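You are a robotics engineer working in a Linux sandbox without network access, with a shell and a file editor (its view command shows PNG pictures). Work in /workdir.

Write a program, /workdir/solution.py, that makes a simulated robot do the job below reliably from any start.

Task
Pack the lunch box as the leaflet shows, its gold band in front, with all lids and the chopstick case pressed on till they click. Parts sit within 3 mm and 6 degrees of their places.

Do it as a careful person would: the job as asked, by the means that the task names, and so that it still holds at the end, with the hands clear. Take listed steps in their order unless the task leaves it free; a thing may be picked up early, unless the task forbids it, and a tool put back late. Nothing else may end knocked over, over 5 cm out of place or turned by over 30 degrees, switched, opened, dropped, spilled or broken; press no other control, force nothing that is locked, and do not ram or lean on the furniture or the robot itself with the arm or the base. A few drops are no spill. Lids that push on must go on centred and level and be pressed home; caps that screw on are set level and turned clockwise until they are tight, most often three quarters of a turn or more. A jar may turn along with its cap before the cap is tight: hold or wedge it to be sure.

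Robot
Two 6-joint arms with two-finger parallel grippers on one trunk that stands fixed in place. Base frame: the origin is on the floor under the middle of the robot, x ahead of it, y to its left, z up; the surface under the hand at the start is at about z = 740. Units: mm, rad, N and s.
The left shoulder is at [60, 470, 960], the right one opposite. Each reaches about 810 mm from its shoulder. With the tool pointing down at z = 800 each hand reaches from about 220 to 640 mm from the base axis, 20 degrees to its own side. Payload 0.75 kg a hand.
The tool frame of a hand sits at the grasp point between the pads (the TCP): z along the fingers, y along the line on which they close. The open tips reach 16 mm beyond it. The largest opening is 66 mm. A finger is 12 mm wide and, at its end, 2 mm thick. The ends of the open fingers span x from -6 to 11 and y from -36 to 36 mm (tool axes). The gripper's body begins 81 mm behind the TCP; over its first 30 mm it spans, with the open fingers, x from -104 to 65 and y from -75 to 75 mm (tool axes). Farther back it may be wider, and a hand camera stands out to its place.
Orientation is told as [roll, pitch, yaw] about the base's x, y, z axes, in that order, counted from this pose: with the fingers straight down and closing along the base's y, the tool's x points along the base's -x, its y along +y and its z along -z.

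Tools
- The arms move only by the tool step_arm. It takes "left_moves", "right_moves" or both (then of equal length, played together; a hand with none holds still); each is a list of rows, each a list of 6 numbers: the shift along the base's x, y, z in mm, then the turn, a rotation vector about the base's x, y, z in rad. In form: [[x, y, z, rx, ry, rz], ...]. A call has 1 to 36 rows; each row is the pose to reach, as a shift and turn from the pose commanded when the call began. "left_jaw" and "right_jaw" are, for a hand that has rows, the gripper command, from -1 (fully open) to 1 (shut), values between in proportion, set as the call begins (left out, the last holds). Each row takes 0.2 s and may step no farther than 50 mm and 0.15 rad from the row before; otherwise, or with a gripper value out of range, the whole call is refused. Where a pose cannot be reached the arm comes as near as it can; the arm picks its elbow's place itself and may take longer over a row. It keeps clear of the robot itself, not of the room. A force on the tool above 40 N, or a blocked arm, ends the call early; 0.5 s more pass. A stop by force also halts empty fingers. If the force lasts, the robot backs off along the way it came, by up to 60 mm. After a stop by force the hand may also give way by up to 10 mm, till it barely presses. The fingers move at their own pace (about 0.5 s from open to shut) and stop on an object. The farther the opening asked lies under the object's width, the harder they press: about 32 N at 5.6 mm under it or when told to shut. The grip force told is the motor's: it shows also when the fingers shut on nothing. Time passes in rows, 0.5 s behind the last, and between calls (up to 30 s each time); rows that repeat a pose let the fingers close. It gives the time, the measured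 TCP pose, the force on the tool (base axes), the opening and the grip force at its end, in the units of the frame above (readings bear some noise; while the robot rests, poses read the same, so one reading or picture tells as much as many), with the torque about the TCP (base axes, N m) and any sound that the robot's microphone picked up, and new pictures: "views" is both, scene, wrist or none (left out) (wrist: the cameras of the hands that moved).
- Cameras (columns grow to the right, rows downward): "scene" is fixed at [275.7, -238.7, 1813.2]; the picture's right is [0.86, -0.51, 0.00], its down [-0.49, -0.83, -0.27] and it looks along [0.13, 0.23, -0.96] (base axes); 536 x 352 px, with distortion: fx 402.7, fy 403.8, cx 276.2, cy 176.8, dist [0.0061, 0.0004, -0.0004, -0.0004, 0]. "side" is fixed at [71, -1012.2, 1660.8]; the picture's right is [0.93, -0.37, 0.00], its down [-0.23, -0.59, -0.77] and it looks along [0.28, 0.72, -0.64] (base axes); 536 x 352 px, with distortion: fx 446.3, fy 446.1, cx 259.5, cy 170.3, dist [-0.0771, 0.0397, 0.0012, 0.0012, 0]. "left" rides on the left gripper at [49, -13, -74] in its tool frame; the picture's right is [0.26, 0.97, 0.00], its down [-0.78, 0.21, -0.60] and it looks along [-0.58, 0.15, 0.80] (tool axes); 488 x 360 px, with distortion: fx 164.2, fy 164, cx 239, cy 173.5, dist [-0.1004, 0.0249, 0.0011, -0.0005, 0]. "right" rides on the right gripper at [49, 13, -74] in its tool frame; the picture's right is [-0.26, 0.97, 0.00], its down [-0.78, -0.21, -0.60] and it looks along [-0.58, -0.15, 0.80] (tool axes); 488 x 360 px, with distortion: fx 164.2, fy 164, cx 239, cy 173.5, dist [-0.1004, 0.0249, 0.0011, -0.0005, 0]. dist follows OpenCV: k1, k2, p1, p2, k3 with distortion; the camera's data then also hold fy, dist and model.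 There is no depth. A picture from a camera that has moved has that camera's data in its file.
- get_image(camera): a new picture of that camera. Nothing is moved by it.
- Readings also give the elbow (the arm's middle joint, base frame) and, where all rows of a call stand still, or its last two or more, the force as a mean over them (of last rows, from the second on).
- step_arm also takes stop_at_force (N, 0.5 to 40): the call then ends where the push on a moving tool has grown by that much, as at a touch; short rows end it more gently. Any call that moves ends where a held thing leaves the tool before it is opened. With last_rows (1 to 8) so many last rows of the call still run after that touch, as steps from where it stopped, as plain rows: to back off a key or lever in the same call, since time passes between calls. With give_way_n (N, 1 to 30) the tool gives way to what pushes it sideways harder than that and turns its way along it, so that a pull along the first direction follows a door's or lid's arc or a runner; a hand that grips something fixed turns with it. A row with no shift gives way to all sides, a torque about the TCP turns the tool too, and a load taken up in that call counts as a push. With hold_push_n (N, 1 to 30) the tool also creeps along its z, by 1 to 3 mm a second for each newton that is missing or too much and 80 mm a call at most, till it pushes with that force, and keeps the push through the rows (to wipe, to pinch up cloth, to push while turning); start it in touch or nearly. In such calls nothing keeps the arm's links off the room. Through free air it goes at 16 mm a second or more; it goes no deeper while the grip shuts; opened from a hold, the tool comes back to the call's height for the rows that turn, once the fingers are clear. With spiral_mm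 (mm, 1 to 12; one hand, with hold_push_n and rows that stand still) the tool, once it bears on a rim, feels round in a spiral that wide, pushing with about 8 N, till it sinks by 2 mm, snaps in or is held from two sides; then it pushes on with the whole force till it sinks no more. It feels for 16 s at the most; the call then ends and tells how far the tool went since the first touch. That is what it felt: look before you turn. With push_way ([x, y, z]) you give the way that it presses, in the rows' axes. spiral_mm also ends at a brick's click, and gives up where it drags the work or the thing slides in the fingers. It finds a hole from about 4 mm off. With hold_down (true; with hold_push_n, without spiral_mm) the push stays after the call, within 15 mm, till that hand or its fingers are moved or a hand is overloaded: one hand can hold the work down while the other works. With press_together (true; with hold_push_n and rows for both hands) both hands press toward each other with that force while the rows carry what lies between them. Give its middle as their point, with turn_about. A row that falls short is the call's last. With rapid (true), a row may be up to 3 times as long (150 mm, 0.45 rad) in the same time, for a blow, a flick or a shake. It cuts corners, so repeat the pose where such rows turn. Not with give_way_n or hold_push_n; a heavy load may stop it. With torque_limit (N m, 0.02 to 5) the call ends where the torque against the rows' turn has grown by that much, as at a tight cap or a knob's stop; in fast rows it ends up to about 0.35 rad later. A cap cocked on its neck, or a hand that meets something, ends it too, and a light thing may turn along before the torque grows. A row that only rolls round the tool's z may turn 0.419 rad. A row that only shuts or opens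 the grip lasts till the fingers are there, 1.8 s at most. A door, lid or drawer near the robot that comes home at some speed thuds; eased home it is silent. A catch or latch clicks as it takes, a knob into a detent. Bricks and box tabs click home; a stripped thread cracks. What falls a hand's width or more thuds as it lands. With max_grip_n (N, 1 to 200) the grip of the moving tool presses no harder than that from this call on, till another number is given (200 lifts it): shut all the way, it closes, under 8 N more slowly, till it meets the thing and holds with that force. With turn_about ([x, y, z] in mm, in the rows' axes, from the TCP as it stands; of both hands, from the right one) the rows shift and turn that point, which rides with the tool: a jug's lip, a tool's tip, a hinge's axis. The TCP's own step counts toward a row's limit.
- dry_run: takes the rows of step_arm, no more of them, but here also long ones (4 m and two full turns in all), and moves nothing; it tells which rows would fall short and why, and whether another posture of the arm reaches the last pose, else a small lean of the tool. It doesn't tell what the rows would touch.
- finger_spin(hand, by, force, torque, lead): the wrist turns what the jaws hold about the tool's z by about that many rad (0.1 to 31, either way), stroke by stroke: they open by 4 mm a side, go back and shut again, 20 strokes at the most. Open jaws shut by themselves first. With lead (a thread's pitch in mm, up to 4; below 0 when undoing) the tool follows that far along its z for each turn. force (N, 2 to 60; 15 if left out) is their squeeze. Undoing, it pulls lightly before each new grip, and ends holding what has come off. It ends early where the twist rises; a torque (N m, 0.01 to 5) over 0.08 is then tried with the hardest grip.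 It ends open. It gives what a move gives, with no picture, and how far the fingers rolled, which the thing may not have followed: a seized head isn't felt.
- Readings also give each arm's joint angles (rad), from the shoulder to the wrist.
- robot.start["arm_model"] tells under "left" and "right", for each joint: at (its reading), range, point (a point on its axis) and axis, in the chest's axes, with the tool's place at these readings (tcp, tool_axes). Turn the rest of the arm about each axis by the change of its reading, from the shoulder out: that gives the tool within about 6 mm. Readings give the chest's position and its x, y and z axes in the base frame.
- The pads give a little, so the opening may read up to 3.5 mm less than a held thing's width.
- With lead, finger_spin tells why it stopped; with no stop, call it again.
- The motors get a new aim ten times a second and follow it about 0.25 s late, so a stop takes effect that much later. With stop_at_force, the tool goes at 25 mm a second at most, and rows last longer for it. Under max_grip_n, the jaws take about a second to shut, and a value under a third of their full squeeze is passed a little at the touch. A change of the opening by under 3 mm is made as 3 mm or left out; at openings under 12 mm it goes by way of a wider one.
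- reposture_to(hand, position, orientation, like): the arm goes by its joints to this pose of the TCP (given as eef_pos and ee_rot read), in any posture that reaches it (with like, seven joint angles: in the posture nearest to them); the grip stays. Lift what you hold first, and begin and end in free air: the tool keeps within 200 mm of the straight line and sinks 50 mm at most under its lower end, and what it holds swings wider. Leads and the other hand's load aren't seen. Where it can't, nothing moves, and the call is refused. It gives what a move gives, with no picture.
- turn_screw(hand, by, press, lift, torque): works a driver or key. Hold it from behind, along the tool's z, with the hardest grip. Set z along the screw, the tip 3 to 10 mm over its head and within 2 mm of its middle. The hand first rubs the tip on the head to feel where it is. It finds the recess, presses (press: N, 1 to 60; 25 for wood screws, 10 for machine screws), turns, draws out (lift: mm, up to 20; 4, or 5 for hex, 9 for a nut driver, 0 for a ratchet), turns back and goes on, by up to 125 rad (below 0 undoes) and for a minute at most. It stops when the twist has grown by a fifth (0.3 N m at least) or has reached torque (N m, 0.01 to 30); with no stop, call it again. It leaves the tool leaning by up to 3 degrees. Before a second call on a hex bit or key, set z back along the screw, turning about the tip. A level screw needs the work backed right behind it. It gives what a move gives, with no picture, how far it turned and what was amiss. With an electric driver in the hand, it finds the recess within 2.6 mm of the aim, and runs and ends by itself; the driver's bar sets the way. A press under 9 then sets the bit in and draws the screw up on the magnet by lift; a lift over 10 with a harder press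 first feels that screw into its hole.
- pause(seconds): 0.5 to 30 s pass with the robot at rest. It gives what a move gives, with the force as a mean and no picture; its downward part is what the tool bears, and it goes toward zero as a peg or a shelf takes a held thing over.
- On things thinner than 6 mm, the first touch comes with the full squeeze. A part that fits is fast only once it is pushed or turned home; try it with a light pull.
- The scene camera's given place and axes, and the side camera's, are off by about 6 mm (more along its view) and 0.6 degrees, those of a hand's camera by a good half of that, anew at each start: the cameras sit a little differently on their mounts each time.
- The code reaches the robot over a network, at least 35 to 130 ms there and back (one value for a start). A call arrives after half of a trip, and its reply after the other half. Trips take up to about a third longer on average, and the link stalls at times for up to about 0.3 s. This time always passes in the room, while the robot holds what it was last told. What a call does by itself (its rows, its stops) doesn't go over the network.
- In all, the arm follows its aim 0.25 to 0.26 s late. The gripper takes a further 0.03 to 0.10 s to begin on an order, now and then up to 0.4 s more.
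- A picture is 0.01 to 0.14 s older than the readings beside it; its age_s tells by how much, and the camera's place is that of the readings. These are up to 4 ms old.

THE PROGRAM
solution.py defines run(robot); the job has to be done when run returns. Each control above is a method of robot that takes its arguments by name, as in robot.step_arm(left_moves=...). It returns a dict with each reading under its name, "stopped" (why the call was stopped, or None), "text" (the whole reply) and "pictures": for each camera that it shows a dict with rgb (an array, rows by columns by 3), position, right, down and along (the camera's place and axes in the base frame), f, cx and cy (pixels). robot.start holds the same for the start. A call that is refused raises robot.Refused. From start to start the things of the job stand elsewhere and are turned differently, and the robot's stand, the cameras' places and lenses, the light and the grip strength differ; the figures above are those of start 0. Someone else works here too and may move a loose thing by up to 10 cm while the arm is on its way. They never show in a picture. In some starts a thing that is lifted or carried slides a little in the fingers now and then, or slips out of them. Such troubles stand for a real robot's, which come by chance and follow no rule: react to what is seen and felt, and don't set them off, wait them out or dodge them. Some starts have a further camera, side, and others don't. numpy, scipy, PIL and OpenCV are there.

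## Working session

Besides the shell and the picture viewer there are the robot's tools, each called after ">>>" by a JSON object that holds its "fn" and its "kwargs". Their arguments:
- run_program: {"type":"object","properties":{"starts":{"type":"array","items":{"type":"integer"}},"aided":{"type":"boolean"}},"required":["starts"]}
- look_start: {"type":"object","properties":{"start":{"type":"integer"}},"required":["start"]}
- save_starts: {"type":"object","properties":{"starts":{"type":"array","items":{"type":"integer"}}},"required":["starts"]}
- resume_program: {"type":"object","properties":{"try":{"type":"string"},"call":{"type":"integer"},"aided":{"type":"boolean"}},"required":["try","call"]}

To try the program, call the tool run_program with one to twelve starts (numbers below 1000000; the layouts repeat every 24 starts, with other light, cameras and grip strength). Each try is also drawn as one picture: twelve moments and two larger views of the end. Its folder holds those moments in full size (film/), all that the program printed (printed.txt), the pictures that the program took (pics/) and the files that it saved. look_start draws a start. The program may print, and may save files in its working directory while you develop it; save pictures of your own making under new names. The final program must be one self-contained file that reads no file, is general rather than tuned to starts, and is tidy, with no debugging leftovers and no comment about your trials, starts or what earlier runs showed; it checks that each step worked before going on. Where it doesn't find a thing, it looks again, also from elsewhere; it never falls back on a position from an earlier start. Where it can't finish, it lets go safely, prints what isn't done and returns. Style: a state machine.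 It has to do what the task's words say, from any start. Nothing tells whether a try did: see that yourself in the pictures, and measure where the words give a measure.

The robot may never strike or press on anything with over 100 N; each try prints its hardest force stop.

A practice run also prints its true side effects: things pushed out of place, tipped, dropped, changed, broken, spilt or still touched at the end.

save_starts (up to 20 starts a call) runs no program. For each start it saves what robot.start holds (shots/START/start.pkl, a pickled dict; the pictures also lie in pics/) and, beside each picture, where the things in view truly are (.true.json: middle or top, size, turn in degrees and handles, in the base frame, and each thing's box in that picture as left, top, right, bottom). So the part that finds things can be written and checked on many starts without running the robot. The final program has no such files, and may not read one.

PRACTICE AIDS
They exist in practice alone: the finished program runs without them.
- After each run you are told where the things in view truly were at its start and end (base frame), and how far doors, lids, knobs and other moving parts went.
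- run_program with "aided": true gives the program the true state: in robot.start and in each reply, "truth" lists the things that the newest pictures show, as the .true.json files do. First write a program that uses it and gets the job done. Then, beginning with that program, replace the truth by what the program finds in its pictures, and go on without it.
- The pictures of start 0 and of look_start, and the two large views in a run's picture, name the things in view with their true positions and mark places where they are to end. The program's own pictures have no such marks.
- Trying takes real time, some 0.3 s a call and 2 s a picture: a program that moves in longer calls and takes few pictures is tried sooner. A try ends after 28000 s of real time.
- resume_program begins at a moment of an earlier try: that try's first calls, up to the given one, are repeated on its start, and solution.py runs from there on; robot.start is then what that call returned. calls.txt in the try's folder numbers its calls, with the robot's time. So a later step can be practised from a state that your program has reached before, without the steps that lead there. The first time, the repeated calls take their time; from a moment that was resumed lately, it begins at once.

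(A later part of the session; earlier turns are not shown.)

```bash
cd /workdir; sed -n 1,470p src/i_job.py
```

```text
# ---------------------------------------------------------------- the job

SURVEY = {"left": ((300, 80), (330, 290), (560, 250)), "right": ((300, -130), (300, -380), (540, -330))}


def is_bare(view, spot):
    """Whether the view shows no part at this spot of the tray."""
    pixels = view.project(spot + lathe((5, 0), (12, 0)))
    shares = [sample(colour(view), pixels).mean() for colour in (is_yellow, is_kimchi, is_brown, is_green)]
    return sample(view.colours().max(0), pixels).min() > 0.25 and max(shares) < 0.15


def shows_whole_box(view, box):
    """Whether the view shows enough to tell the box's length from its width; a corner alone fits either way."""
    return view.shows(view.project(footprint(raised(box, BOX[2]), BOX + 30))).mean() > 0.72


def flaw_of(part, off, slack):
    """What is amiss with a part that has this pose in its place's frame, if anything.

    slack is how far a small part may be off: less than is allowed, since measuring has its errors too.
    """
    kind = part.kind
    if kind.snaps and not part.clicked:
        return "is not clicked home"
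    shift = abs(off[0][1]) if kind.slots else length(off[0][:2])
    turned = 0.0 if kind in (CUP, CUP_LID) else abs(wrap(yaw_of(off), 2 * np.pi if kind.edible else np.pi))
    if shift > (slack if kind.round else 3.0) or turned > 0.05 + slack / 80:
        return f"is {shift:.1f} mm and {np.degrees(turned):.0f} degrees off its place"
    return None


class Job:
    """The state machine: each state is a method that gives the next."""

    def __init__(self, robot):
        self.robot = robot
        self.arms = [Arm(robot, "left"), Arm(robot, "right")]
        self.arm = self.arms[0]                     # the one at work
        self.scene = self.station = None
        self.part = self.plan = None                # the part in work, and how it is moved
        self.lie = self.seat = None                 # that move's start and goal, in the frames that they go with
        self.box_ready = self.goal_checked = self.taken = False
        self.slides = self.stops = self.reviews = 0

    def run(self):
        state = self.survey
        state = getattr(self, 'resume', state) #dbg
        while state is not None:
            say('STATE', state.__name__, self.part.kind.name if self.part else '') #dbg
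            remember(self, state) #dbg
            try:
                state = state()
            except Stopped:
                state = self.recover
            except (Failed, self.robot.Refused) as failure:
                print(f"Giving up: {failure}.")
                say('FAILED', failure) #dbg
                state = self.finish

    @property
    def start(self):
        """The pose from which the part in work is taken, as that part was last seen."""
        return compose(self.part.pose, self.lie)

    @property
    def goal(self):
        """The pose in which it is put down, as the box or the part under it was last seen."""
        return compose(self.plan.base.pose if self.plan.base else self.scene.box, self.seat)

    @property
    def held_point(self):
        """The held part's origin, in the tool's axes."""
        return inverse(self.plan.grip)[0]

    def flaw(self, part, slack):
        return flaw_of(part, compose(inverse(self.scene.place_of(part)), part.pose), slack)

    # ---- moving

    def use(self, arm):
        """Get the other hand out of this one's way."""
        for other in self.arms:
            if other is not arm and distance(other.pose, rest_pose(other)) > 20:
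                self.arm = other
                travel(other, rest_pose(other))
        self.arm = arm

    def above(self, tool, grip=None, room=10.0):
        """A tool pose raised till the hand, and the part that it has by this grip, clear all that stands about."""
        lowest = apply(tool, hand_points(OPEN))[:, 2].min()
        if grip is not None:
            lowest = min(lowest, apply(compose(tool, inverse(grip)), block(self.part.kind.size))[:, 2].min())
            lowest -= self.part.place[0][2] * self.part.clicked
        return raised(tool, self.scene.top([self.part]) + room - lowest)

    def nearest_first(self, point):
        """The arms, with an empty hand before a full one and otherwise the nearer first."""
        return sorted(self.arms, key=lambda arm: (arm.shut, length(point - arm.shoulder)))

    def holding(self):
        """Whether the part that has been taken is still between the fingers."""
        return self.taken and self.plan.holds

    def close_on(self, plan, pose, force):
        """Shut a plan's hand on the part that has this pose, and note where the pads have it; tells whether they do."""
        arm, closing = plan.arm, plan.grip[1][:, 1]
        arm.grip(0, force, rows=9)
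        say('gripped', arm.width, arm.reply[arm.side + '_grip_force'], difference(arm.pose, compose(pose, plan.grip)) * [1, 1, 1, 100, 100, 100]) #dbg
        off = apply(inverse(pose), apply(arm.pose, PAD)) - apply(plan.grip, PAD)
        plan.grip = plan.grip[0] + off - (off @ closing) * closing, plan.grip[1]
        arm.clicked = False
        return plan.holds

    def let_go(self, width):
        """Open the fingers to this width, and draw the hand straight up."""
        arm = self.arm
        tool, self.taken = arm.pose, False
        arm.grip(width, rows=4)
        arm.move(raised(tool, 22), pace=7)
        arm.move(self.above(tool, room=25.0), pace=20)
        arm.grip(OPEN)

    def drag(self, grip, path):
        """Pinch a wall from above, slide its owner through these poses and let go; tells whether there was a wall."""
        arm, tools = self.arm, [compose(pose, grip) for pose in path]
        arm.settle(raised(tools[0], 30), within=2.0)
        arm.move(tools[0], pace=10)
        arm.grip(0, rows=5)
        held = arm.width > 0.7
        say('wall', arm.width) #dbg
        if held:
            arm.move(*tools[1:], pace=14)
            arm.move(nudged(tools[-1], np.clip(difference(tools[-1], arm.pose), -8, 8) * [1, 1, 0, 0, 0, 1]), pace=5)
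        self.let_go(18)
        return held

    def touch(self, arm, spots, clear):
        """Correct the heights read by touching one of these spots that a look shows clear; tells whether one was."""
        self.use(arm)
        for spot in sorted(spots, key=lambda point: length(point - arm.shoulder)):
            toward = arm.shoulder - spot
            turns = [hand_turn(np.arctan2(toward[1], toward[0]), lean) for lean in np.arange(0, 0.45, 0.05)]
            poses = ((spot - tool @ TIP, tool) for tool in turns)
            pose = next((pose for pose in poses if arm.margin(raised(pose, 70)) > 3), None)
            if pose is None:
                continue
            travel(arm, raised(pose, 62))
            if not clear(arm.look(), spot):
                say('not clear', spot) #dbg
                continue
            arm.grip(0)
            arm.settle(raised(pose, 50), within=2.0)
            arm.move(raised(pose, 5), pace=7)
            arm.sink(11, 7.0, step=2.0)
            gap = apply(arm.pose, TIP + [[5, 0, 0], [-5, 0, 0]])[:, 2].min() - spot[2]
            say('level', arm.side, round(gap, 2), spot) #dbg
            if abs(gap) < 5:
                arm.level(spot, gap)
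            arm.move(raised(pose, 70))
            arm.grip(OPEN)
            return True
        return False

    # ---- looking

    def look_over(self, arm, point, height=300.0, roll=0.0, back=30.0):
        self.use(arm)
        travel(arm, view_pose(arm, point, height, back, roll=roll))
        return arm.look()

    def look_close(self, arm, part):
        """A view from straight above a part, as near as the hand can safely come."""
        self.use(arm)
        travel(arm, self.above(view_pose(arm, part.pose[0], 160.0), room=14.0))
        return arm.look()

    def look_across(self, arm):
        """A view from over the box's middle, with its length across the picture."""
        box = self.scene.box
        toward = arm.shoulder - box[0]
        roll = wrap(yaw_of(box) + np.pi / 2 - np.arctan2(toward[1], toward[0]), np.pi)
        return self.look_over(arm, box[0], 260.0, roll, back=0.0)

    def look_round(self, point, scale):
        """Views of a point from all round, at this many times the nearest distance."""
        arm, views = self.nearest_first(point)[0], []
        self.use(arm)
        for height, back, across in scale * ALL_ROUND:
            pose = view_pose(arm, point, point[2] - TABLE + height, back, across)
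            travel(arm, max(pose, self.above(pose, room=30.0), key=lambda pose: pose[0][2]))
            views.append(arm.look())
        return views

    def see_box(self, view, spread=4.0, least=0.65):
        """Follow the box in this view; tells whether it is seen about where it was."""
        fit = fit_box(view, self.scene.box, [spread, spread, 0.4, 0.002, 0.002, spread / 150])
        say('box', view.arm.side, difference(fit.pose, self.scene.box)[[0, 1, 2, 5]] * [1, 1, 1, 100], round(fit.support, 2), fit.count, round(np.linalg.eigvalsh(fit.information[:2, :2])[0], 1)) #dbg
        if fit.support < least or fit.count < 16 or distance(fit.pose, self.scene.box) > 2 * spread + 3:
            return False
        self.scene.move_box(flat_pose(*fit.pose[0][:2], TABLE, yaw_of(fit.pose)))
        return True

    def see_part(self, part, view, spread=4.0, least=0.6):
        """Follow a part in this view, by its skin or else its outline; tells whether it is seen about where it was."""
        fit = fit_part(part.kind, [view], part.pose, (spread, 0.5, 0.003, spread / 100),
                       neighbours=self.scene.twins(part, part.pose))
        say('part', part.kind.name, view.arm.side, difference(fit.pose, part.pose)[[0, 1, 2, 5]] * [1, 1, 1, 100], round(fit.support, 2), fit.count) #dbg
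        if part.kind.slots or part.kind is RICE and beyond(part.pose[0], self.scene.tray, TRAY) < 0:
            least = 0.4         # a divider's side mirrors what is beside it, and the tray can glare as white as rice
        clear = min(fit.count / 15, fit.support / least) >= max(1 - 0.3 * part.overlooked, 0.3)
        pose = fit_skins(part, view, part.pose) or (fit.pose if clear else None)
        if pose is not None:
            self.scene.put(part, upright(part.kind, pose, part.pose[0][2]))
        return pose is not None

    def see_start(self, view, spread, least=0.6):
        """Follow the part that is to be taken, and the box if it lies in that; tells whether the plan still suits."""
        before = self.part.pose
        if self.scene.is_in_box(self.part):
            self.see_box(view, spread)
        return self.see_part(self.part, view, spread, least) and swivel(self.part.pose, before) < 0.15

    def see_contents(self, parts, views):
        """Measure parts against the box, as the mean over the views that show both; gives those that any does."""
        scene, spots = self.scene, {}
        for view in views:
            for part in parts if self.see_box(view, 3.0) else ():
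                if self.see_part(part, view, 3.0, least=0.5):
                    spots.setdefault(part, []).append(apply(inverse(scene.box), part.pose[0]))
        for part, seen in spots.items():
            say('spots', part.kind.name, *(s[:2] - (part.base or part).place[0][:2] for s in seen)) #dbg
            scene.put(part, (apply(scene.box, np.mean(seen, 0)), part.pose[1]))
        return list(spots)

    def see_neighbours(self, view):
        """Make sure of the small parts round the one in work; tells whether they all still stand where they stood."""
        for other in self.scene.parts:
            before = other.pose
            if (other.kind.round and other is not self.part and not self.scene.is_in_box(other)
                    and other.astray is None and distance(before, self.part.pose) < 160
                    and view.shows(view.project(apply(before, other.kind.corners))).mean() > 0.8
                    and not self.see_part(other, view, least=0.4)):
                self.find_part(other)
                if distance(other.pose, before) > 6:
                    return False
        return True

    def see_held(self, view):
        """Measure the grip on the part in work, and leave that part out of the view."""
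        plan, part, kind = self.plan, self.part, self.part.kind
        expected = compose(view.tool, inverse(plan.grip))
        if part.astray is None:
            pose = fit_skins(part, view, expected, held=True)
        else:
            pose = refit_body(kind, view, expected, 3.0, 0.12)
        match = 'skin' #dbg
        if pose is None:
            twins = self.scene.twins(part, expected) if kind is CUP_LID else ()
            fit = fit_held(kind, view, expected, apply(plan.grip, PAD), twins)
            pose = fit.pose if fit.support > 0.5 and fit.count >= 12 else expected
            match = round(fit.support, 2), fit.count #dbg
        say('held', difference(compose(inverse(expected), pose), flat_pose(0, 0, 0)) * [1, 1, 1, 100, 100, 100], match, view.width) #dbg
        plan.grip = compose(inverse(pose), view.tool)
        view.hide(apply(pose, block(CLIP if kind is BOX_LID else kind.size)), view.hidden)

    def see_goal(self, view, spread):
        """Follow what the held part is to go in or on; tells whether that is seen about where it was."""
        base = self.plan.base
        if base is self.scene.lid:
            return self.see_part(base, view, spread)
        if beyond(self.goal[0], self.scene.box, BOX) > 0:
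            return True
        seen = self.see_box(view, spread, 0.3 if self.part.kind is BOX_LID else 0.65)
        return (base is not None and self.see_part(base, view, 1.5 if seen else spread)) or seen

    def find_box(self):
        """Look for the box from above with either hand, each time where it last showed; once shut, for its lid."""
        lid = self.scene.lid
        if lid.clicked:
            view = self.look_across(self.nearest_first(lid.pose[0])[0])
            if self.see_part(lid, view, least=0.5) or self.find_part(lid):
                return
            raise Failed("the shut box is not found again")
        box, height = self.scene.box, 330.0
        for arm, roll in itertools.product(self.nearest_first(box[0]), (0.0, 0.0, 0.8, -0.8)):
            view = self.look_over(arm, box[0], height, roll * arm.sign)
            if box is self.scene.box and self.see_box(view):
                return
            guess, height = search_box(view, box[0][:2] - 300, box[0][:2] + 300), 390.0
            if guess is not None:
                fit = fit_box(view, aligned(guess, self.scene.box), [15, 15, 1, 0.003, 0.003, 0.1], (16, 10, 6, 4, 2.5))
                say('box found', fit.pose[0], np.degrees(yaw_of(fit.pose)), round(fit.support, 2), shows_whole_box(view, fit.pose)) #dbg
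                box = flat_pose(*fit.pose[0][:2], TABLE, yaw_of(fit.pose))
                if fit.support > 0.75 and shows_whole_box(view, box):
                    self.scene.move_box(box)
                    return
        raise Failed("the lunch box is not found again")

    def find_part(self, part):
        """Look for a part round where it was, then all over the table; tells whether it stands anywhere.

        What is glimpsed far from where it was counts only once a look from above bears it out.
        """
        scene, before, views = self.scene, part.pose, []
        near = [(self.nearest_first(before[0])[0], before[0], 150.0)]
        far = [(arm, np.r_[spot, TABLE], 600.0) for arm in self.arms for spot in SURVEY[arm.side]]
        for (arm, spot, span), slant in itertools.product(near + far, ((0.0, 30.0), (1.2, 130.0), (-1.2, 30.0))):
            views = views[-8:] + [self.look_over(arm, spot, 260.0, *slant)]
            low, high = np.maximum(before[0][:2] - span, WORK_LOW), np.minimum(before[0][:2] + span, WORK_HIGH)
            pose = scene.locate(part, views, low, high)
            if pose is None:
                continue
            scene.put(part, (pose[0], before[1]) if part.kind.round else aligned(pose, before))
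            if distance(pose, before) > 120:
                views.append(self.look_over(self.nearest_first(pose[0])[0], pose[0], 260.0, *slant))
                if not self.see_part(part, views[-1], least=0.55):
                    scene.put(part, before)
                    continue
            part.overlooked += distance(pose, before) < 7
            return True
        part.astray = before[0]
        return False

    def find_fallen(self, part):
        """The pose of a part that may lie any way up: round where it went astray, or else anywhere on the table."""
        kind, best = part.kind, (0.45, None)
        for spot in (part.astray[:2],) + SURVEY["left"] + SURVEY["right"]:
            views = self.look_round(np.r_[spot, TABLE + 15], 1.5)
            worth, pose = locate_fallen(self.scene, part, views, np.array(spot), 220.0)
            say('fallen?', round(worth, 2), pose and (pose[0], pose[1][:, 2])) #dbg
            if worth > 0.35:
                middle = apply(pose, middle_of(kind))
                views = self.look_round(middle, 1.0 if kind.round else 1.5)
                if kind.round and beyond(middle, self.scene.box, BOX) < 0:
                    self.see_box(views[0], 8.0)
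                    for view in views:
                        hide_walls(self.scene, view, middle)
                closer = locate_fallen(self.scene, part, views, middle[:2], max(kind.patch[:2]) / 2 + 45)
                say('FALLEN', kind.name, round(closer[0], 2), closer[1] and (closer[1][0], round(np.degrees(np.arccos(closer[1][1][2, 2]))))) #dbg
                best = max(best, closer, key=FIRST)
            if best[0] > 0.6:
                break
        if best[1] is None:
            raise Failed(f"the {kind.name} is not found again")
        return best[1]

    # ---- states: getting ready

    def survey(self):
        """Calibrate the arms, and find all the parts."""
        for self.arm in self.arms:
            self.arm.restart()
            travel(self.arm, rest_pose(self.arm))
        box, views = calibrate_arms(self.arms)
        extra['cal'] = [(a.offset, a.mount, a.base) for a in self.arms]; extra['box'] = box #dbg
        scene = None
        for height, roll, back in ((340.0, 0.0, 30.0), (280.0, 1.0, 110.0), (240.0, -1.0, -30.0)):
            views += [self.look_over(arm, np.r_[spot, TABLE], height, roll, back)
                      for arm in self.arms for spot in SURVEY[arm.side]]
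            scene = scene or Scene(box, views)
            if scene.find_all(views):
                self.scene = scene
                return self.level_tray
        raise Failed("not all parts are found")

    def level_tray(self):
        tray = self.scene.tray
        self.touch(self.nearest_first(tray[0])[0], apply(tray, [[-34, 0, 4], [34, 0, 4]]), is_bare)
        return self.shift_tray if tray_is_in_the_way(self.scene, self.arms) else self.choose_station

    def shift_tray(self):
        """Draw the tray a little aside by its rim, and find its foods again."""
        scene = self.scene
        arm = self.nearest_first(scene.tray[0])[0]
        grip = min((pinching((1.5 - TRAY[0] / 2, 0, 10), yaw, 0) for yaw in (np.pi / 2, -np.pi / 2)),
                   key=lambda grip: strain(arm, compose(scene.tray, grip)))
        self.use(arm)
        arm.grip(24)
        travel(arm, raised(compose(scene.tray, grip), 45))
        if self.drag(grip, [scene.tray, compose(scene.tray, flat_pose(-TRAY_SHIFT, 0, 0))]):
            scene.slide_tray(TRAY_SHIFT)
        view = self.look_over(arm, scene.tray[0], 280.0)
        for part in scene.of(CROQUETTE, CHICKEN, RICE):
            if not self.see_part(part, view):
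                self.find_part(part)
        scene.place_supports()
        return self.choose_station

    def choose_station(self):
        self.station = plan_station(self.scene, self.arms)[1]
        if self.station is None:
            raise Failed("there is no room for the box within reach of both hands")
        return self.clear_way

    def clear_way(self):
        """Park the cups and their lids that stand where the box has to go."""
        path = plan_slide(self.scene, self.station)
        self.part = next((part for part in self.scene.of(CUP, CUP_LID) if part.pose[0][2] < TABLE + 2
                          and min(beyond(part.pose[0], box, BOX) for box in path) < 48), None)
        return self.approach if self.part else self.fetch_box

    def fetch_box(self):
        """Slide the box toward its station, held by a wall."""
        scene = self.scene
        self.slides += 1
        path = plan_slide(scene, self.station)
        arm, grip, count = plan_drag(scene, self.arms, path)
        if self.slides > 8 or arm is None:
            raise Failed("the box cannot be brought within reach")
        self.use(arm)
        arm.grip(30)
        before = scene.box
        travel(arm, raised(compose(scene.box, grip), 45))
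        if not self.see_box(arm.look()):
            self.find_box()
        if distance(scene.box, before) > 8 or swivel(scene.box, before) > 0.06:
            arm.grip(OPEN)
            return self.clear_way
        self.use(arm)
        travel(arm, raised(compose(scene.box, grip), 45), height=0.0)
        if self.drag(grip, [scene.box] + path[:count]):
            scene.move_box(path[count - 1])
        self.find_box()
        say('station error', difference(scene.box, self.station)[[0, 1, 5]] * [1, 1, 57]) #dbg
        there = distance(scene.box, self.station) < 4 + 2 * self.slides and swivel(scene.box, self.station) < 0.07
        return self.level_box if there else self.clear_way

    def level_box(self):
        """Touch the floor of the empty box with each hand."""
        scene = self.scene
        for arm in () if scene.parts[0].packed else sorted(self.arms, key=lambda arm: arm is not self.arm):
            spots = apply(scene.box, [[x, y, WALL] for x in (-55, 55) for y in (-30, 30)])
            if not self.touch(arm, spots, lambda view, spot: self.see_box(view)):
                self.find_box()
                if distance(scene.box, self.station) > 20:
                    return self.clear_way
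        self.box_ready = True
        return self.next_step

    # ---- states: one part after the other

    def next_step(self):
        if not self.box_ready:
            return self.clear_way if self.station else self.choose_station
        last, self.part = self.part, next((part for part in self.scene.parts if not part.packed), None)
        if self.part is self.scene.lid and last is not self.part and self.reviews < 3:
            return self.review
        return self.approach if self.part else self.finish

    def review(self):
        """Look into the box once more before it is shut; what no longer sits in its place is packed anew."""
        self.reviews += 1
        self.find_box()
        parts = [part for part in self.scene.parts[:-2] if part.kind is not CUP and part.flaw is None]
        seen = self.see_contents(parts, [self.look_across(arm) for arm in self.nearest_first(self.scene.box[0])])
        for part in parts:
            part.packed = part in seen and self.flaw(part, 2.0 + 0.15 * self.reviews) is None
            say('REVIEW', part.kind.name, compose(inverse(self.scene.place_of(part)), part.pose)[0], part.packed) #dbg
        return self.next_step

    def choose_transfer(self):
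        """Plan the next move of the part in work; tells whether there is one."""
        part, scene = self.part, self.scene
        goals = [scene.place_of(part)] if self.box_ready else parking(scene, part)
        plan, direct = plan_route(scene, self.arms, part, goals)
        if plan.arm is not None:
            self.adopt(plan, direct and self.box_ready)
        return plan.arm is not None
```

```bash
cd /workdir; sed -n 470,932p src/i_job.py
```

```text
    def adopt(self, plan, final):
        """Make this the move of the part in work, tied to what it starts from and to what it ends on."""
        part, scene = self.part, self.scene
        self.plan, self.goal_checked, plan.final = plan, False, final
        if final and part.astray is None and self.is_all_but_there():
            plan.base = part
        elif final:
            plan.base = None if part.clicked else part.base
        elif beyond(plan.goal[0], scene.lid.pose, BOX_LID.size) < 0:
            plan.base = scene.lid
        self.lie = compose(inverse(part.pose), plan.start)
        self.seat = compose(inverse(plan.base.pose if plan.base else scene.box), plan.goal)
        say('  short', plan.base is part, distance(plan.start, plan.goal), swivel(plan.start, plan.goal)) #dbg
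        say('plan', plan.arm.side, round(plan.effort, 1), apply(plan.grip, PAD), np.round(np.degrees(np.arccos(-plan.grip[1][2, 2]))), plan.final) #dbg

    def is_all_but_there(self):
        """Whether the part in work needs no more than a small shift, which is then reckoned from the part itself."""
        part, plan = self.part, self.plan
        square = (part.kind.edible or part.kind is CASE) and swivel(plan.start, plan.goal) < 0.15
        near = distance(plan.start, plan.goal) < 9 and plan.start[1][2, 2] > 0.999
        return near and (square or part.kind is CUP or part.clicked)

    def approach(self):
        """Plan how to take the part, look over it and its neighbours, and measure it from above that grip."""
        part = self.part
        if part.astray is not None:
            return self.search_fallen
        part.tries += 1
        if part.tries > 12:
            raise Failed(f"the {part.kind.name} does not get to its place")
        if not self.choose_transfer():
            if not self.box_ready or distance(self.scene.box, self.station) < 15:
                raise Failed(f"no hand can bring the {part.kind.name} to its place")
            self.box_ready, self.slides = False, 0
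            return self.clear_way
        arm = self.plan.arm
        if not self.scene.is_in_box(part):
            view = self.look_over(arm, part.pose[0], 230.0, back=30.0 + 50.0 * (part.overlooked % 3))
            if not self.see_start(view, 4.0):
                return self.search_part
            if part.kind.round and not self.see_neighbours(view):
                return self.approach
        if part.kind.edible and not part.skins:
            view = self.look_close(arm, part)
            if not self.see_start(view, 2.0):
                return self.search_part
            part.skins = skin_of(part.kind, view, part.pose),
        self.use(arm)
        travel(arm, self.above(compose(self.start, self.plan.grip), room=20.0))
        seen = self.see_start(arm.look(), 3.0 if part.kind.round else 1.5, least=0.45)
        return self.take if seen else self.search_part

    def search_part(self):
        """Look for the part in work, and first for the box if it was last seen in or on that."""
        part = self.part
        if part.astray is None and part is not self.scene.lid and beyond(part.pose[0], self.scene.box, BOX) < 0:
            self.find_box()
        return self.next_step if part.astray is None and self.find_part(part) else self.search_fallen

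    def take(self):
        """Measure the part once more from just above it, grip it and lift it."""
        part, plan, arm = self.part, self.plan, self.arm
        kind, tool = part.kind, compose(self.start, plan.grip)
        solids = self.scene.solids([part, part.base] if part.clicked else [part])
        rise = next(h for h in np.arange(kind.size[2] - kind.pinch[1] + 16, 200, 3)
                    if clearance(apply(raised(tool, h), hand_points(OPEN)), solids) > 3)
        arm.move(raised(tool, rise), pace=20)
        view = arm.look()
        if not self.see_start(view, 1.5, least=0.45):
            return self.search_part
        if kind.edible:
            part.skins = part.skins[0], skin_of(kind, view, part.pose)
        tool = compose(self.start, plan.grip)
        opening = opening_for(tool, plan.width, solids)
        arm.grip(opening)
        arm.settle(raised(tool, rise), within=1.2)
        if clearance(apply(tool, hand_points(opening)), solids) > 0:
            arm.move(raised(tool, 0.7), pace=8)
        else:
            arm.sink(rise, 10.0, step=3.0)
        if arm.pose[0][2] > tool[0][2] + 8:
            self.let_go(opening)
            return self.search_part if plan.base is part or part.clicked else self.rescue(part.pose)
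        arm.nudge(tool, PAD, within=1.0, tries=2)
        self.taken = self.close_on(plan, self.start, kind.squeeze)
        if not self.taken:
            self.let_go(opening)
            return self.search_part
        if plan.base is part:
            return self.shift
        arm.move(raised(tool, 20), pace=7)
        arm.move(self.above(tool, plan.grip), pace=20)
        return self.carry

    def shift(self):
        """Get ready for a small shift.  A food is lifted just clear, and seen for how it has turned in the grip."""
        plan, arm = self.plan, self.arm
        if self.part.kind.edible:
            grip = plan.grip
            arm.move(raised(arm.pose_at(arm.aim), 6), pace=3)
            self.see_held(arm.look())
            plan.grip = compose(flat_pose(0, 0, 0, yaw_of(compose(plan.grip, inverse(grip)))), grip)
        return self.set_on if self.part.kind is CASE else self.ease_in

    def vantage(self):
        """Where the hand first looks at its goal from: over it, or aside so that the part does not hide its base."""
        plan = self.plan
        hover = self.above(compose(self.goal, plan.grip), plan.grip, 45.0)
        shifts = itertools.product((0, 20), (30, 70, 0), (-60, 60, -40 * plan.arm.sign))
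        spots = [(np.r_[(plan.base.pose[0] - hover[1] @ [x, y, 0])[:2], hover[0][2] - lower], hover[1])
                 for lower, x, y in shifts if plan.base]
        return next((spot for spot in spots if plan.arm.margin(spot) > 5), hover)

    def carry(self):
        """Bring the part over its goal, and measure both: first from afar, then from close by."""
        plan, arm = self.plan, self.plan.arm
        if plan.onward:
            return self.hand_over
        if plan.base is self.part:
            return self.put_back
        self.use(arm)
        low = self.above(compose(self.goal, plan.grip), plan.grip)
        on_the_way = map(arm.pose_at, arm.line(arm.pose, low, 25))      # a long part dips an end as the wrist turns
        dip = max(self.above(tool, plan.grip)[0][2] - tool[0][2] for tool in on_the_way)
        say('dip', round(dip, 1)) #dbg
        travel(arm, low, low[0][2] + dip, pace=25)
        arm.move(self.vantage(), pace=20)
        for spread in (4.0, 1.2):
            view = arm.look()
            if not self.holding():
                return self.recover
            self.see_held(view)
            if not self.see_goal(view, spread) and not self.goal_checked:
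                return self.search_goal
            self.goal_checked = True
            hover = self.above(compose(self.goal, plan.grip), plan.grip, 7.0)
            travel(arm, hover, arm.pose[0][2], pace=15)
            arm.settle(hover, self.held_point, tries=1 if spread > 2 else 4)
        say('over', difference(compose(arm.pose, inverse(plan.grip)), compose(hover, inverse(plan.grip))) * [1, 1, 1, 100, 100, 100]) #dbg
        if self.part.kind.slots:
            return self.slot_in
        if self.part.kind.snaps and plan.final and not self.part.clicked:
            return self.cap if self.part.kind is CUP_LID else self.set_on
        return self.set_down

    def search_goal(self):
        """Look with the free hand whether what the held part is to go in or on has been moved."""
        scene = self.scene
        box, lid = scene.box, scene.lid.pose
        if self.plan.base is scene.lid:
            if not self.find_part(scene.lid):
                raise Failed("the box lid is not found again")
            scene.put(scene.lid, lid if distance(scene.lid.pose, lid) < 5 else scene.lid.pose)
        else:
            self.find_box()
            scene.move_box(box if distance(scene.box, box) < 5 else scene.box)
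        self.goal_checked = True
        return self.carry if strain(self.plan.arm, compose(self.goal, self.plan.grip)) < np.inf else self.put_back

    def put_back(self):
        """Stand the held part where it was taken from."""
        plan, arm = self.plan, self.plan.arm
        tool = compose(self.start, plan.grip)
        self.use(arm)
        travel(arm, self.above(tool, plan.grip))
        arm.settle(self.above(tool, plan.grip), self.held_point)
        arm.move(raised(tool, 12), pace=7)
        arm.sink(12, 5.0)
        self.let_go(self.part.kind.pinch[0] + 8)
        return self.next_step

    def try_again(self):
        """Lift a part that has met something on its way down."""
        self.part.tries += 1
        self.arm.move(self.above(self.arm.pose, self.plan.grip), pace=8)
        if self.part.tries > 12:
            raise Failed(f"the {self.part.kind.name} does not go in")
        if self.part.tries % 3:
            return self.carry
        return self.put_back if self.part.kind.round else self.search_goal

    def ease_over(self, tries=6):
        """Bring the held part sideways right over its goal.  A cup or its lid keeps whatever yaw it has."""
        arm, goal = self.arm, self.goal
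        if self.part.kind in (CUP, CUP_LID):
            goal = goal[0], compose(arm.pose, inverse(self.plan.grip))[1]
        arm.nudge(compose(goal, self.plan.grip), self.held_point, tries=tries)

    def short_of_goal(self):
        """How far the held part still is above its goal."""
        return apply(self.arm.pose, self.held_point)[2] - self.goal[0][2]

    def slot_in(self):
        """Dip one end of a divider into the box and lead it to the wall; then level it and rock it between the ribs."""
        part, plan, arm, goal = self.part, self.plan, self.arm, self.goal
        size, grip = part.kind.size[0], plan.grip

        def held(end, rise, inset, height):
            corner, tilt = np.array([end * size / 2, 0, 0]), rot_y(end * rise / size)
            return compose(compose(goal, (corner - tilt @ corner + [-end * inset, 0, height], tilt)), grip)
        nearer = np.sign(apply(inverse(goal), arm.shoulder)[0])
        end = max((nearer, -nearer), key=lambda end: min(arm.margin(held(end, 20, 4, 45)), 5))
        corner = apply(inverse(grip), [end * size / 2, 0, 0])
        arm.move(held(end, 20, 4, 58), pace=10)
        arm.settle(held(end, 20, 4, 58), corner, within=1.0)
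        arm.move(held(end, 20, 4, 45), pace=5)
        arm.nudge(held(end, 20, -3.5, 45), corner, within=1.0, tries=3)
        arm.move(held(end, 0, -3.0, 47), pace=4)
        arm.nudge(held(end, 0, -2.0, 47), self.held_point, within=1.0, tries=3, lever=size / 2)
        arm.rock_down(self.short_of_goal() - 29, self.held_point, goal[0], 3 * goal[1][:, 1])
        self.see_held(arm.look())
        if length(difference(plan.grip, grip)[3:]) > 0.05 or not self.holding():
            return self.recover
        if self.short_of_goal() < 36:
            arm.sink(self.short_of_goal() + 3, 8.0, step=4.0)
        say('down', difference(compose(arm.pose, inverse(plan.grip)), self.goal) * [1, 1, 1, 100, 100, 100], arm.push) #dbg
        if self.short_of_goal() > 6:
            return self.try_again
        part.pose = goal
        arm.move(arm.pose)
        self.let_go(14)
        return self.inspect

    def set_down(self):
        self.arm.move(raised(compose(self.goal, self.plan.grip), 3.5 if self.plan.final else 1.2), pace=7)
        return self.ease_in

    def ease_in(self):
        """Ease the held part sideways into its place, and let go."""
        part, goal = self.part, self.goal
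        if self.plan.final:
            self.ease_over()
        say('down', difference(compose(self.arm.pose, inverse(self.plan.grip)), goal) * [1, 1, 1, 100, 100, 100], self.arm.push) #dbg
        self.scene.put(part, flat_pose(*goal[0], yaw_of(compose(self.arm.pose, inverse(self.plan.grip)))))
        self.let_go(part.kind.pinch[0] + (4 if self.scene.is_in_box(part) else 12))
        return self.inspect

    def cap(self):
        """Lower a cup's lid till it hangs round the rim, bearing on nothing, and lead both to their place."""
        part, arm = self.part, self.arm
        arm.move(raised(compose(self.goal, self.plan.grip), 9), pace=7)
        self.ease_over()
        led = apply(arm.pose_at(arm.aim), self.held_point)
        arm.sink(led[2] - self.goal[0][2] - 3.3, 5.0, steady=(self.held_point, self.goal[0]))
        say('down', difference(compose(arm.pose, inverse(self.plan.grip)), self.goal) * [1, 1, 1, 100, 100, 100], arm.push) #dbg
        if self.short_of_goal() > 5:
            return self.try_again
        part.base.pose = self.scene.place_of(part.base)
        self.ease_over(tries=3)
        return self.release

    def set_on(self):
        """Lower the box's lid or the case till it bears on its seat, and press it home."""
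        part, plan, arm = self.part, self.plan, self.arm
        arm.move(raised(compose(self.goal, plan.grip), 11), pace=7)
        self.ease_over()
        steady = self.held_point, self.goal[0]
        arm.sink(self.short_of_goal() + 1, 5.0, steady=steady)
        say('down', difference(compose(arm.pose, inverse(plan.grip)), self.goal) * [1, 1, 1, 100, 100, 100], arm.push) #dbg
        if not arm.clicked:
            if self.short_of_goal() > (8 if part.kind is CASE else 5):
                return self.try_again
            arm.sink(self.short_of_goal() + 4, MOST_PUSH, steady=steady)
            say('pressed', difference(compose(arm.pose, inverse(plan.grip)), self.goal) * [1, 1, 1, 100, 100, 100], arm.push) #dbg
            arm.move(arm.pose)
        return self.release

    def release(self):
        part = self.part
        part.pose = raised(self.goal, part.kind.proud)
        self.let_go(part.kind.pinch[0] + 4)
        return self.inspect if self.note_click() and part.packed else self.press

    def note_click(self):
        """Tells whether the part in work has just clicked home.  The box's lid and the case are then there for good."""
        part = self.part
        if not self.arm.clicked or not part.kind.snaps or part.clicked:
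            return False
        part.pose, part.clicked, part.packed = raised(part.pose, -part.kind.proud), True, not part.kind.round
        return True

    def press(self):
        """Press on the middle of a lid or the case with the shut fingers, till it clicks."""
        part, arm = self.part, self.arm
        if not self.see_part(part, arm.look(), 2.0, least=0.45):
            return self.search_part
        tool = compose(self.goal, self.plan.grip)[1]
        top = apply(part.pose, (CASE_SEAT if part.kind is BOX_LID else part.kind.size[2]) * UP)
        tool = top - tool @ TIP, tool
        arm.grip(0, rows=4)
        arm.move(raised(tool, 22), pace=15)
        arm.settle(raised(tool, 22))
        arm.move(raised(tool, 6), pace=6)
        arm.nudge(tool, TIP, within=0.8)
        arm.clicked = False
        arm.sink(10, 5.0, steady=(TIP, top))
        say('contact', difference(arm.pose, tool)[:3], arm.push) #dbg
        if arm.pose[0][2] - tool[0][2] < 3 and not arm.clicked:
            arm.sink(part.kind.proud + 6, 18.0 if part.clicked else MOST_PUSH, steady=(TIP, top))
        say('pressed', difference(arm.pose, tool)[:3], arm.push) #dbg
        arm.move(raised(arm.pose, 12), pace=5)
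        arm.move(self.above(tool, room=25.0))
        arm.grip(OPEN)
        self.note_click()
        return self.inspect

    def inspect(self):
        """Measure the part where it has been put; it counts as packed only if that is its place."""
        part, scene = self.part, self.scene
        if part is scene.lid or not self.plan.final:
            seen = self.see_part(part, self.arm.look(), least=0.5)
        elif part.kind is CASE:
            view = self.look_across(self.arm)
            seen = self.see_part(scene.lid, view) and self.see_part(part, view)
        else:
            seen = self.see_contents([part], [self.arm.look(), self.look_across(self.arm)])
        if not seen and not part.packed:
            return self.search_part
        if self.plan.final:
            part.flaw = self.flaw(part, min(1.35 + 0.1 * part.tries, 2.4))
            say('PLACED', part.kind.name, compose(inverse(scene.place_of(part)), part.pose)[0], round(np.degrees(swivel(part.pose, scene.place_of(part))), 1), part.clicked, part.flaw) #dbg
            part.packed = part.flaw is None or part.tries >= 9 or part.packed
        return self.next_step

    # ---- states: a part that has fallen

    def search_fallen(self):
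        """Find a part that has gone astray.  If it stands, it is packed as ever; else plan how to set it right."""
        part, scene = self.part, self.scene
        pose, home = self.find_fallen(part), part.pose
        ground = scene.ground(part, pose[0])
        if pose[1][2, 2] > 0.995 and abs(pose[0][2] - ground) < 4:
            part.pose, part.astray = flat_pose(*pose[0][:2], ground, yaw_of(pose)), None
            view = self.look_close(self.arm, part) if part.kind.round else self.look_over(self.arm, pose[0], 230.0)
            if self.see_part(part, view) and self.choose_transfer():
                return self.next_step
        part.pose = home
        return self.rescue(pose)

    def rescue(self, pose):
        """Plan to take the part from this pose by any grip: a long one to its place, a small one to a free spot."""
        part, scene = self.part, self.scene
        part.astray, part.rescues = pose[0], part.rescues + 1
        free = parking(scene, part) + [part.pose] * (distance(part.pose, pose) > 12)
        places = free if part.kind.round else [scene.place_of(part)]
        plan = plan_rescue(self.arms, part, pose, places, scene.solids([part]))
        if plan.arm is None or part.rescues > 6:
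            raise Failed(f"no hand can take the {part.kind.name} as it lies")
        self.adopt(plan, not part.kind.round)
        return self.pick_up

    def pick_up(self):
        """Take the part in work as it lies, feeling the way down along the fingers."""
        part, plan, arm = self.part, self.plan, self.plan.arm
        solids, tool = self.scene.solids([part]), compose(plan.start, plan.grip)
        opening = opening_for(raised(tool, 6), plan.width, solids)
        top = apply(plan.start, BODIES[part.kind])[:, 2].max()
        hands = ((way, apply(backed(tool, way), hand_points(OPEN))) for way in np.arange(20.0, 300.0, 3.0))
        way = next(way for way, hand in hands if hand[:, 2].min() > top + 4 and clearance(hand, solids) > 3)
        self.use(arm)
        travel(arm, raised(backed(tool, way), 30), 930.0)
        arm.settle(backed(tool, way), within=2.0)
        pose = refit_body(part.kind, arm.look(), plan.start, 2.5, 0.03)
        tool = compose(pose, plan.grip)
        arm.grip(opening)
        arm.settle(backed(tool, way), within=1.2)
        arm.sink(way - 8, 7.0, 4.0, way=tool[1][:, 2])
        arm.nudge(tool, PAD, within=1.0, tries=3, axes=tool[1])
        arm.sink(min((tool[0] - arm.pose[0]) @ tool[1][:, 2] + 1, 14), 5.0, way=tool[1][:, 2])
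        self.taken = length(tool[0] - arm.pose[0]) < 9 and self.close_on(plan, pose, part.kind.squeeze)
        if not self.taken:
            arm.grip(opening)
            arm.move(backed(tool, way), pace=8)
            arm.grip(OPEN)
            return self.search_fallen
        arm.move(raised(tool, 20), pace=7)
        arm.move(raised(tool, max(self.above(tool, plan.grip)[0][2] - tool[0][2], 25.0)), pace=15)
        part.astray = (plan.onward or plan).goal[0] if part.kind.round else None
        return self.carry

    def hand_over(self):
        """Pass the held part to the other hand in the air, and bring both hands back to pointing down."""
        give, take = self.plan, self.plan.onward
        take.arm.grip(OPEN)
        for hand in (give, take):
            travel(hand.arm, hub_pose(hand.arm), 930.0, pace=25)
        for hand in (give, take):
            hand.arm.swing(aside(hand.arm, compose(give.goal, hand.grip)))
        with contextlib.suppress(Stopped):
            self.meet(give, take)
        passed = take.arm.shut and take.holds
        if passed:
            self.adopt(take, give.final)
        else:
            take.grip = backed(take.grip, -2.0)
        empty, self.arm = give if passed else take, self.plan.arm
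        tool = compose(give.goal, empty.grip)
        empty.arm.grip(min(empty.width + 20, OPEN), rows=4)
        empty.arm.move(backed(tool, 70.0), aside(empty.arm, tool), pace=10)
        empty.arm.grip(OPEN)
        for arm in (empty.arm, self.arm):
            arm.swing(hub_pose(arm))
        return self.carry if passed else self.recover

    def meet(self, give, take):
        """The one hand holds the part out; the other measures it, and shuts on it.

        From so near and straight on, the outline of a round part tells neither its distance nor its tilt.
        """
        kind, taker = self.part.kind, take.arm
        give.arm.reach(compose(give.goal, give.grip), PAD)
        pose = compose(give.arm.pose, inverse(give.grip))
        for way, across, turned in ((70.0, 5.0, 0.15), (35.0, 2.0, 0.06)):
            spread = (np.array([across, across, 0.1]), 0.01) if kind.round else (across, turned)
            taker.reach(backed(compose(pose, take.grip), way), PAD)
            pose = refit_body(kind, taker.look(), pose, *spread)
        taker.grip(min(take.width + 20, OPEN))
        taker.reach(compose(pose, take.grip), PAD)
        self.close_on(take, pose, kind.squeeze)

    # ---- states: when things go wrong, and the end

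    def recover(self):
        """After a stop: go on with the part if it is still in the hand, else look for it."""
        part, arm = self.part, self.arm
        self.stops += 1
        if self.stops > 12 or self.scene is None:
            raise Failed("a hand keeps running into something")
        if self.holding() and arm is self.plan.arm:
            return self.release if arm.clicked and part.kind.snaps else self.try_again
        if self.taken and arm is self.plan.arm:
            self.taken, part.astray = False, None if part.clicked else arm.pose[0]
        elif arm.shut and arm.width > 0.7:
            arm.grip(18, rows=4)
        if part and self.plan and arm is self.plan.arm:
            self.note_click()
        arm.move(raised(arm.pose, max(self.above(arm.pose, room=25.0)[0][2] - arm.pose[0][2], 10.0)), pace=12)
        arm.grip(OPEN)
        arm.restart()
        if self.holding():
            return self.carry
        if part is not self.scene.lid:
            self.find_box()
        return self.search_part if part else self.next_step

    def finish(self):
        """Put back what a hand still holds, draw the hands clear, and tell what is not done."""
        with contextlib.suppress(Stopped, self.robot.Refused):
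            if self.holding():
                self.put_back()
        for arm in self.arms:
            with contextlib.suppress(Stopped, self.robot.Refused):
                if arm.shut:
                    arm.grip(arm.width + 12)
                travel(arm, rest_pose(arm))
        for part in self.scene.parts if self.scene else leaflet():
            if part.flaw or not part.packed:
                print(f"Not done: the {part.kind.name} {part.flaw or 'is not packed'}.")


def run(robot):
    Job(robot).run()
```

```bash
cd /workdir; sed -n 1,130p src/c_view.py; cat tmp/rep.py; cat tmp/vw.py; grep -n "def mosaic" -A22 src/c_view.py
```

```text
# ---------------------------------------------------------------- pictures

# A finger's outline as the camera sees it, and corners of its hull; y counts from the pad.
FINGER_OUTLINE = np.array([[-24.1, 5.85, -45.0], [-2.2, -0.1, 16.0], [7.9, 0.1, 16.0], [15.2, 17.55, -22.0]])
FINGER_HULLS = (np.vstack([FINGER_OUTLINE, [[-27, 6, -58], [-27, 26, -58], [0, 7, -75]]]),
                np.array([[15, 3, -22], [15, 17.5, -22], [24, 23, -40], [32, 27, -54], [32, 6, -54], [24, 27, -72],
                          [-14, 6, -75], [-27, 26, -58]]))


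def camera_pose(picture):
    axes = np.array([picture["right"], picture["down"], picture["along"]], float).T
    return np.array(picture["position"], float), Rotation.from_matrix(axes).as_matrix()


def sample(image, pixels):
    return map_coordinates(image, [pixels[..., 1], pixels[..., 0]], order=1, mode="nearest")


class View:
    """A hand camera's picture with the arm's readings, so that it follows each new calibration."""

    def __init__(self, picture, arm):
        self.arm, self.q, self.width = arm, arm.q, arm.width
        self.rgb = np.asarray(picture["rgb"], np.float32)
        self.focal = np.array([picture["f"], picture.get("fy", picture["f"])])
        self.centre = np.array([picture["cx"], picture["cy"]]) - 0.5
        self.distortion = np.array(picture.get("dist", np.zeros(5)), float)
        self.features = {}
        self.update()

    def update(self):
        self.tool = self.arm.pose_at(self.q)
        self.camera = compose(self.tool, self.arm.mount)
        self.hidden = np.zeros(self.rgb.shape[:2], np.float32)
        for side, hull in itertools.product((1, -1), FINGER_HULLS):
            self.hide(apply(self.tool, (hull + [0, self.width / 2, 0]) * [1, side, 1]), self.hidden)
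        self.hidden[-40:] = 1

    def hide(self, corners, mask, margin=3):
        """Mark in a mask the part of the picture that a convex body with these corners covers."""
        local = (corners - self.camera[0]) @ self.camera[1]
        hull = cv2.convexHull((local[:, :2] / np.maximum(local[:, 2:], 2.0)).astype(np.float32))[:, 0]
        rim = (hull[:, None] + np.linspace(0, 1, 40)[:, None] * (np.roll(hull, -1, 0) - hull)[:, None]).reshape(-1, 2)
        polygon = self.pixels(np.c_[rim, np.ones(len(rim))]).round().astype(np.int32)
        cv2.fillPoly(mask, [polygon], 1.0)
        cv2.polylines(mask, [polygon], True, 1.0, 2 * margin)

    def project(self, points):
        return self.pixels((points - self.camera[0]) @ self.camera[1])

    def pixels(self, local):
        depth = np.maximum(local[..., 2], np.hypot(local[..., 0], local[..., 1]) / 2.6 + 1e-6)
        x, y = local[..., 0] / depth, local[..., 1] / depth
        k1, k2, p1, p2, k3 = self.distortion
        r2 = x * x + y * y
        gain = 1 + r2 * (k1 + r2 * (k2 + r2 * k3))
        return np.stack([x * gain + 2 * p1 * x * y + p2 * (r2 + 2 * x * x),
                         y * gain + p1 * (r2 + 2 * y * y) + 2 * p2 * x * y], -1) * self.focal + self.centre

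    def shows(self, pixels, hidden=None):
        height, width = self.hidden.shape
        inside = (pixels > 1).all(-1) & (pixels[..., 0] < width - 2) & (pixels[..., 1] < height - 2)
        return inside & (sample(self.hidden if hidden is None else hidden, pixels) == 0)

    def darkness(self):
        return -cv2.GaussianBlur(self.rgb.mean(2), (0, 0), 0.6) / 120

    def colours(self):
        """Red, green and blue, with the table at about one in each."""
        if "colours" not in self.features:
            rgb = cv2.GaussianBlur(self.rgb, (0, 0), 0.6) / self.arm.tint
            pale = (np.ptp(rgb, axis=2) < 0.15 * rgb.mean(2)) & (self.hidden == 0)
            level = np.clip(np.percentile(np.r_[rgb[pale].mean(1), 150.0], 80), 130.0, 220.0)
            self.features["colours"] = np.moveaxis(rgb / level, 2, 0).astype(np.float32)
        return self.features["colours"]

    def hues(self):
        """Logarithms of red over green and of blue over green."""
        red, green, blue = self.colours() + 0.025
        return np.log(red / green), np.log(blue / green)


def polyline(corners, outward, spacing=5.0, trim=2.0):
    """Points along straight edges, with their directions and a way out of the body for each."""
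    rows = []
    for (a, b), out in zip(corners, outward):
        a, b = np.array(a, float), np.array(b, float)
        size = length(b - a)
        for t in np.linspace(trim, size - trim, max(2, int(size / spacing))):
            rows.append([a + (b - a) * t / size, (b - a) / size, out])
    return np.array(rows, float).reshape(-1, 3, 3)


def block_outline(low, high, eye, feet=True, spacing=5.0):
    """The silhouette of a block between two corners, seen from eye; without feet, its top edges alone."""
    low, high = np.array(low, float), np.array(high, float)
    edges, outward = [], []
    for axis, (s, t) in itertools.product(range(3), itertools.product((-1, 1), repeat=2)):
        u, v = (axis + 1) % 3, (axis + 2) % 3
        out = np.zeros(3)
        out[u], out[v] = s, t
        a, b = np.where(out > 0, high, low), np.where(out < 0, low, high)
        if (s * (eye[u] - a[u]) > 0) != (t * (eye[v] - a[v]) > 0) and (feet or out[2] > 0):
            edges.append((a, b))
            outward.append(out)
    return polyline(edges, outward, spacing)


def hull_outline(corners, eye, spacing=2.5):
    """The silhouette of a convex body with these corners, seen from eye."""
    middle = corners.mean(0)
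    along = (middle - eye) / length(middle - eye)
    right = np.cross(along, np.eye(3)[abs(along).argmin()])
    rays = corners - eye
    flat = rays @ np.array([right, np.cross(along, right)]).T / (rays @ along)[:, None]
    starts = corners[cv2.convexHull(flat.astype(np.float32), returnPoints=False)[:, 0]]
    edges = np.roll(starts, -1, 0) - starts
    sizes = np.linalg.norm(np.cross(edges, along), axis=1)
    ends = np.cumsum(sizes)
    ticks = np.arange(spacing / 2, ends[-1], spacing)
    which = np.searchsorted(ends, ticks)
    points = starts[which] + edges[which] * (1 - (ends[which] - ticks) / sizes[which])[:, None]
    return np.stack([points, edges[which] / sizes[which, None], (points - middle) / 10], 1)


def lathe(*profile):
    """Corners of a body of revolution, from (radius, height) pairs."""
    angles = np.linspace(0, 2 * np.pi, 60, endpoint=False)
    return np.array([[radius * np.cos(a), radius * np.sin(a), height] for radius, height in profile for a in angles])

"replay helpers: Views from logs"
import sys; sys.path.insert(0,'/workdir')
import pickle, numpy as np, cv2
import core as C
from geo import save, grid, load
np.set_printoptions(suppress=True,precision=2,linewidth=170)
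class Fake:
    def __init__(s,start): s.start=start
def arms_of(start): return {h:C.Arm(Fake(start),h) for h in ('left','right')}
def views_of(run):
    L=pickle.load(open(f'/workdir/runs/{run}/log.pkl','rb')); A=arms_of(L[0][2]); V=[]
    try:
        X=pickle.load(open(f'/workdir/runs/{run}/extra.pkl','rb'))
        for a,c in zip(A.values(),X['cal']):
            a.offset,a.mount=c[:2]
            if len(c)>2: a.base=c[2]
        A['left'].X=X
    except (FileNotFoundError,KeyError): pass
    for i,e in enumerate(L):
        r=e[2]
        if 'left_eef_pos' in r:
            for a in A.values(): a.read(r)
        for c,p in (r.get('pictures') or {}).items():
            if c in A: v=C.View(p,A[c]); v.i=i; V.append(v)
    for a in A.values():
        W=[v for v in V if v.arm is a]
        a.tint=C.tint_of(W[:12])
    return L,A,V
def draw(v,pts=(),k=1,mask=True,gamma=.8):
    im=255*(v.rgb/255)**gamma
    if mask: im[v.hidden>0]=im[v.hidden>0]*.8+[0,0,50]
    im=cv2.resize(im.clip(0,255).astype(np.uint8),None,fx=k,fy=k,interpolation=cv2.INTER_CUBIC)
    for X,c in pts:
        for u in v.project(np.array(X).reshape(-1,3)): cv2.circle(im,tuple(int(round((x+.5)*k-.5)) for x in u),1 if k>1 else 0,c,-1)
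    return im
import harness, builtins
builtins.say=lambda *a: None
_L={}
def log_of(run):
    if run not in _L: _L.clear(); _L[run]=pickle.load(open(f'/workdir/runs/{run}/log.pkl','rb')),pickle.load(open(f'/workdir/runs/{run}/extra.pkl','rb'))
    return _L[run]
def view_at(run,call,job=None):
    L,X=log_of(run); b=X.get('base',0); job=job or harness.job_at(run,call); (h,p),=L[call-b][2]['pictures'].items()
    a=job.arms[h=='right']; a.read(L[call-b-1][2]); return C.View(p,a)
def truth_at(run,call):
    L,X=log_of(run); return L[call-X.get('base',0)][2]['truth']
"vw.py RUN first last x y z [r k]: crops of the views in a span of calls"
from fl import *
import glob
run=glob.glob('/workdir/runs/'+sys.argv[1]+'*')[0].split('/')[-1]; a,b=map(int,sys.argv[2:4]); c=np.array(sys.argv[4:7],float)
r,k=(map(int,sys.argv[7:9]) if len(sys.argv)>7 else (40,3))
L,X=log_of(run); base=X.get('base',0)
calls=[i+base for i,e in enumerate(L) if a<=i+base<=b and e[0]=='get_image' and e[1]['camera']!='scene']
ims=[crop(view_at(run,n),c,r,k) for n in calls]; print(calls)
n=max(1,1500//(2*r*k)); ims+=[ims[0]*0]*(-len(ims)%n)
save(np.vstack([np.hstack(ims[i:i+n]) for i in range(0,len(ims),n)]),'a')
242:def mosaic(views, feature, points, steepest=0.95):
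243-    """A feature's mean at these points over the views that show them from steeply enough above, and where any does."""
244-    total, weights = np.zeros(points.shape[:2], np.float32), np.zeros(points.shape[:2], np.float32)
245-    for view in views:
246-        pixels = view.project(points).astype(np.float32)
247-        rays = points - view.camera[0]
248-        distance = np.linalg.norm(rays, axis=-1)
249-        weight = (view.shows(pixels) & (-rays[..., 2] > np.cos(steepest) * distance)) * (-rays[..., 2] / distance) ** 4
250-        total += weight * cv2.remap(feature(view), pixels[..., 0], pixels[..., 1], cv2.INTER_LINEAR)
251-        weights += weight
252-    return total / (weights + 1e-9), weights > 0
253-
254-
255-def search(views, feature, size, height, low, high, round_shape=False, known=(), hollow=False):
256-    """Level places where a rectangle or disc of this size is high in a feature and its surround low.
257-
258-    Of a hollow one only the rim counts.  known lists (middle, radius) of discs to leave out.
259-    Gives (contrast, pose) pairs, the best first.
260-    """
261-    gap, cell, steepest = (26.0, 5.0, 1.1) if hollow else (5.0, 3.0, 0.95)
262-    points = grid_points(low, high, cell, height)
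263-    values, shown = mosaic(views, feature, points, steepest)
264-    for middle, radius in known:
```

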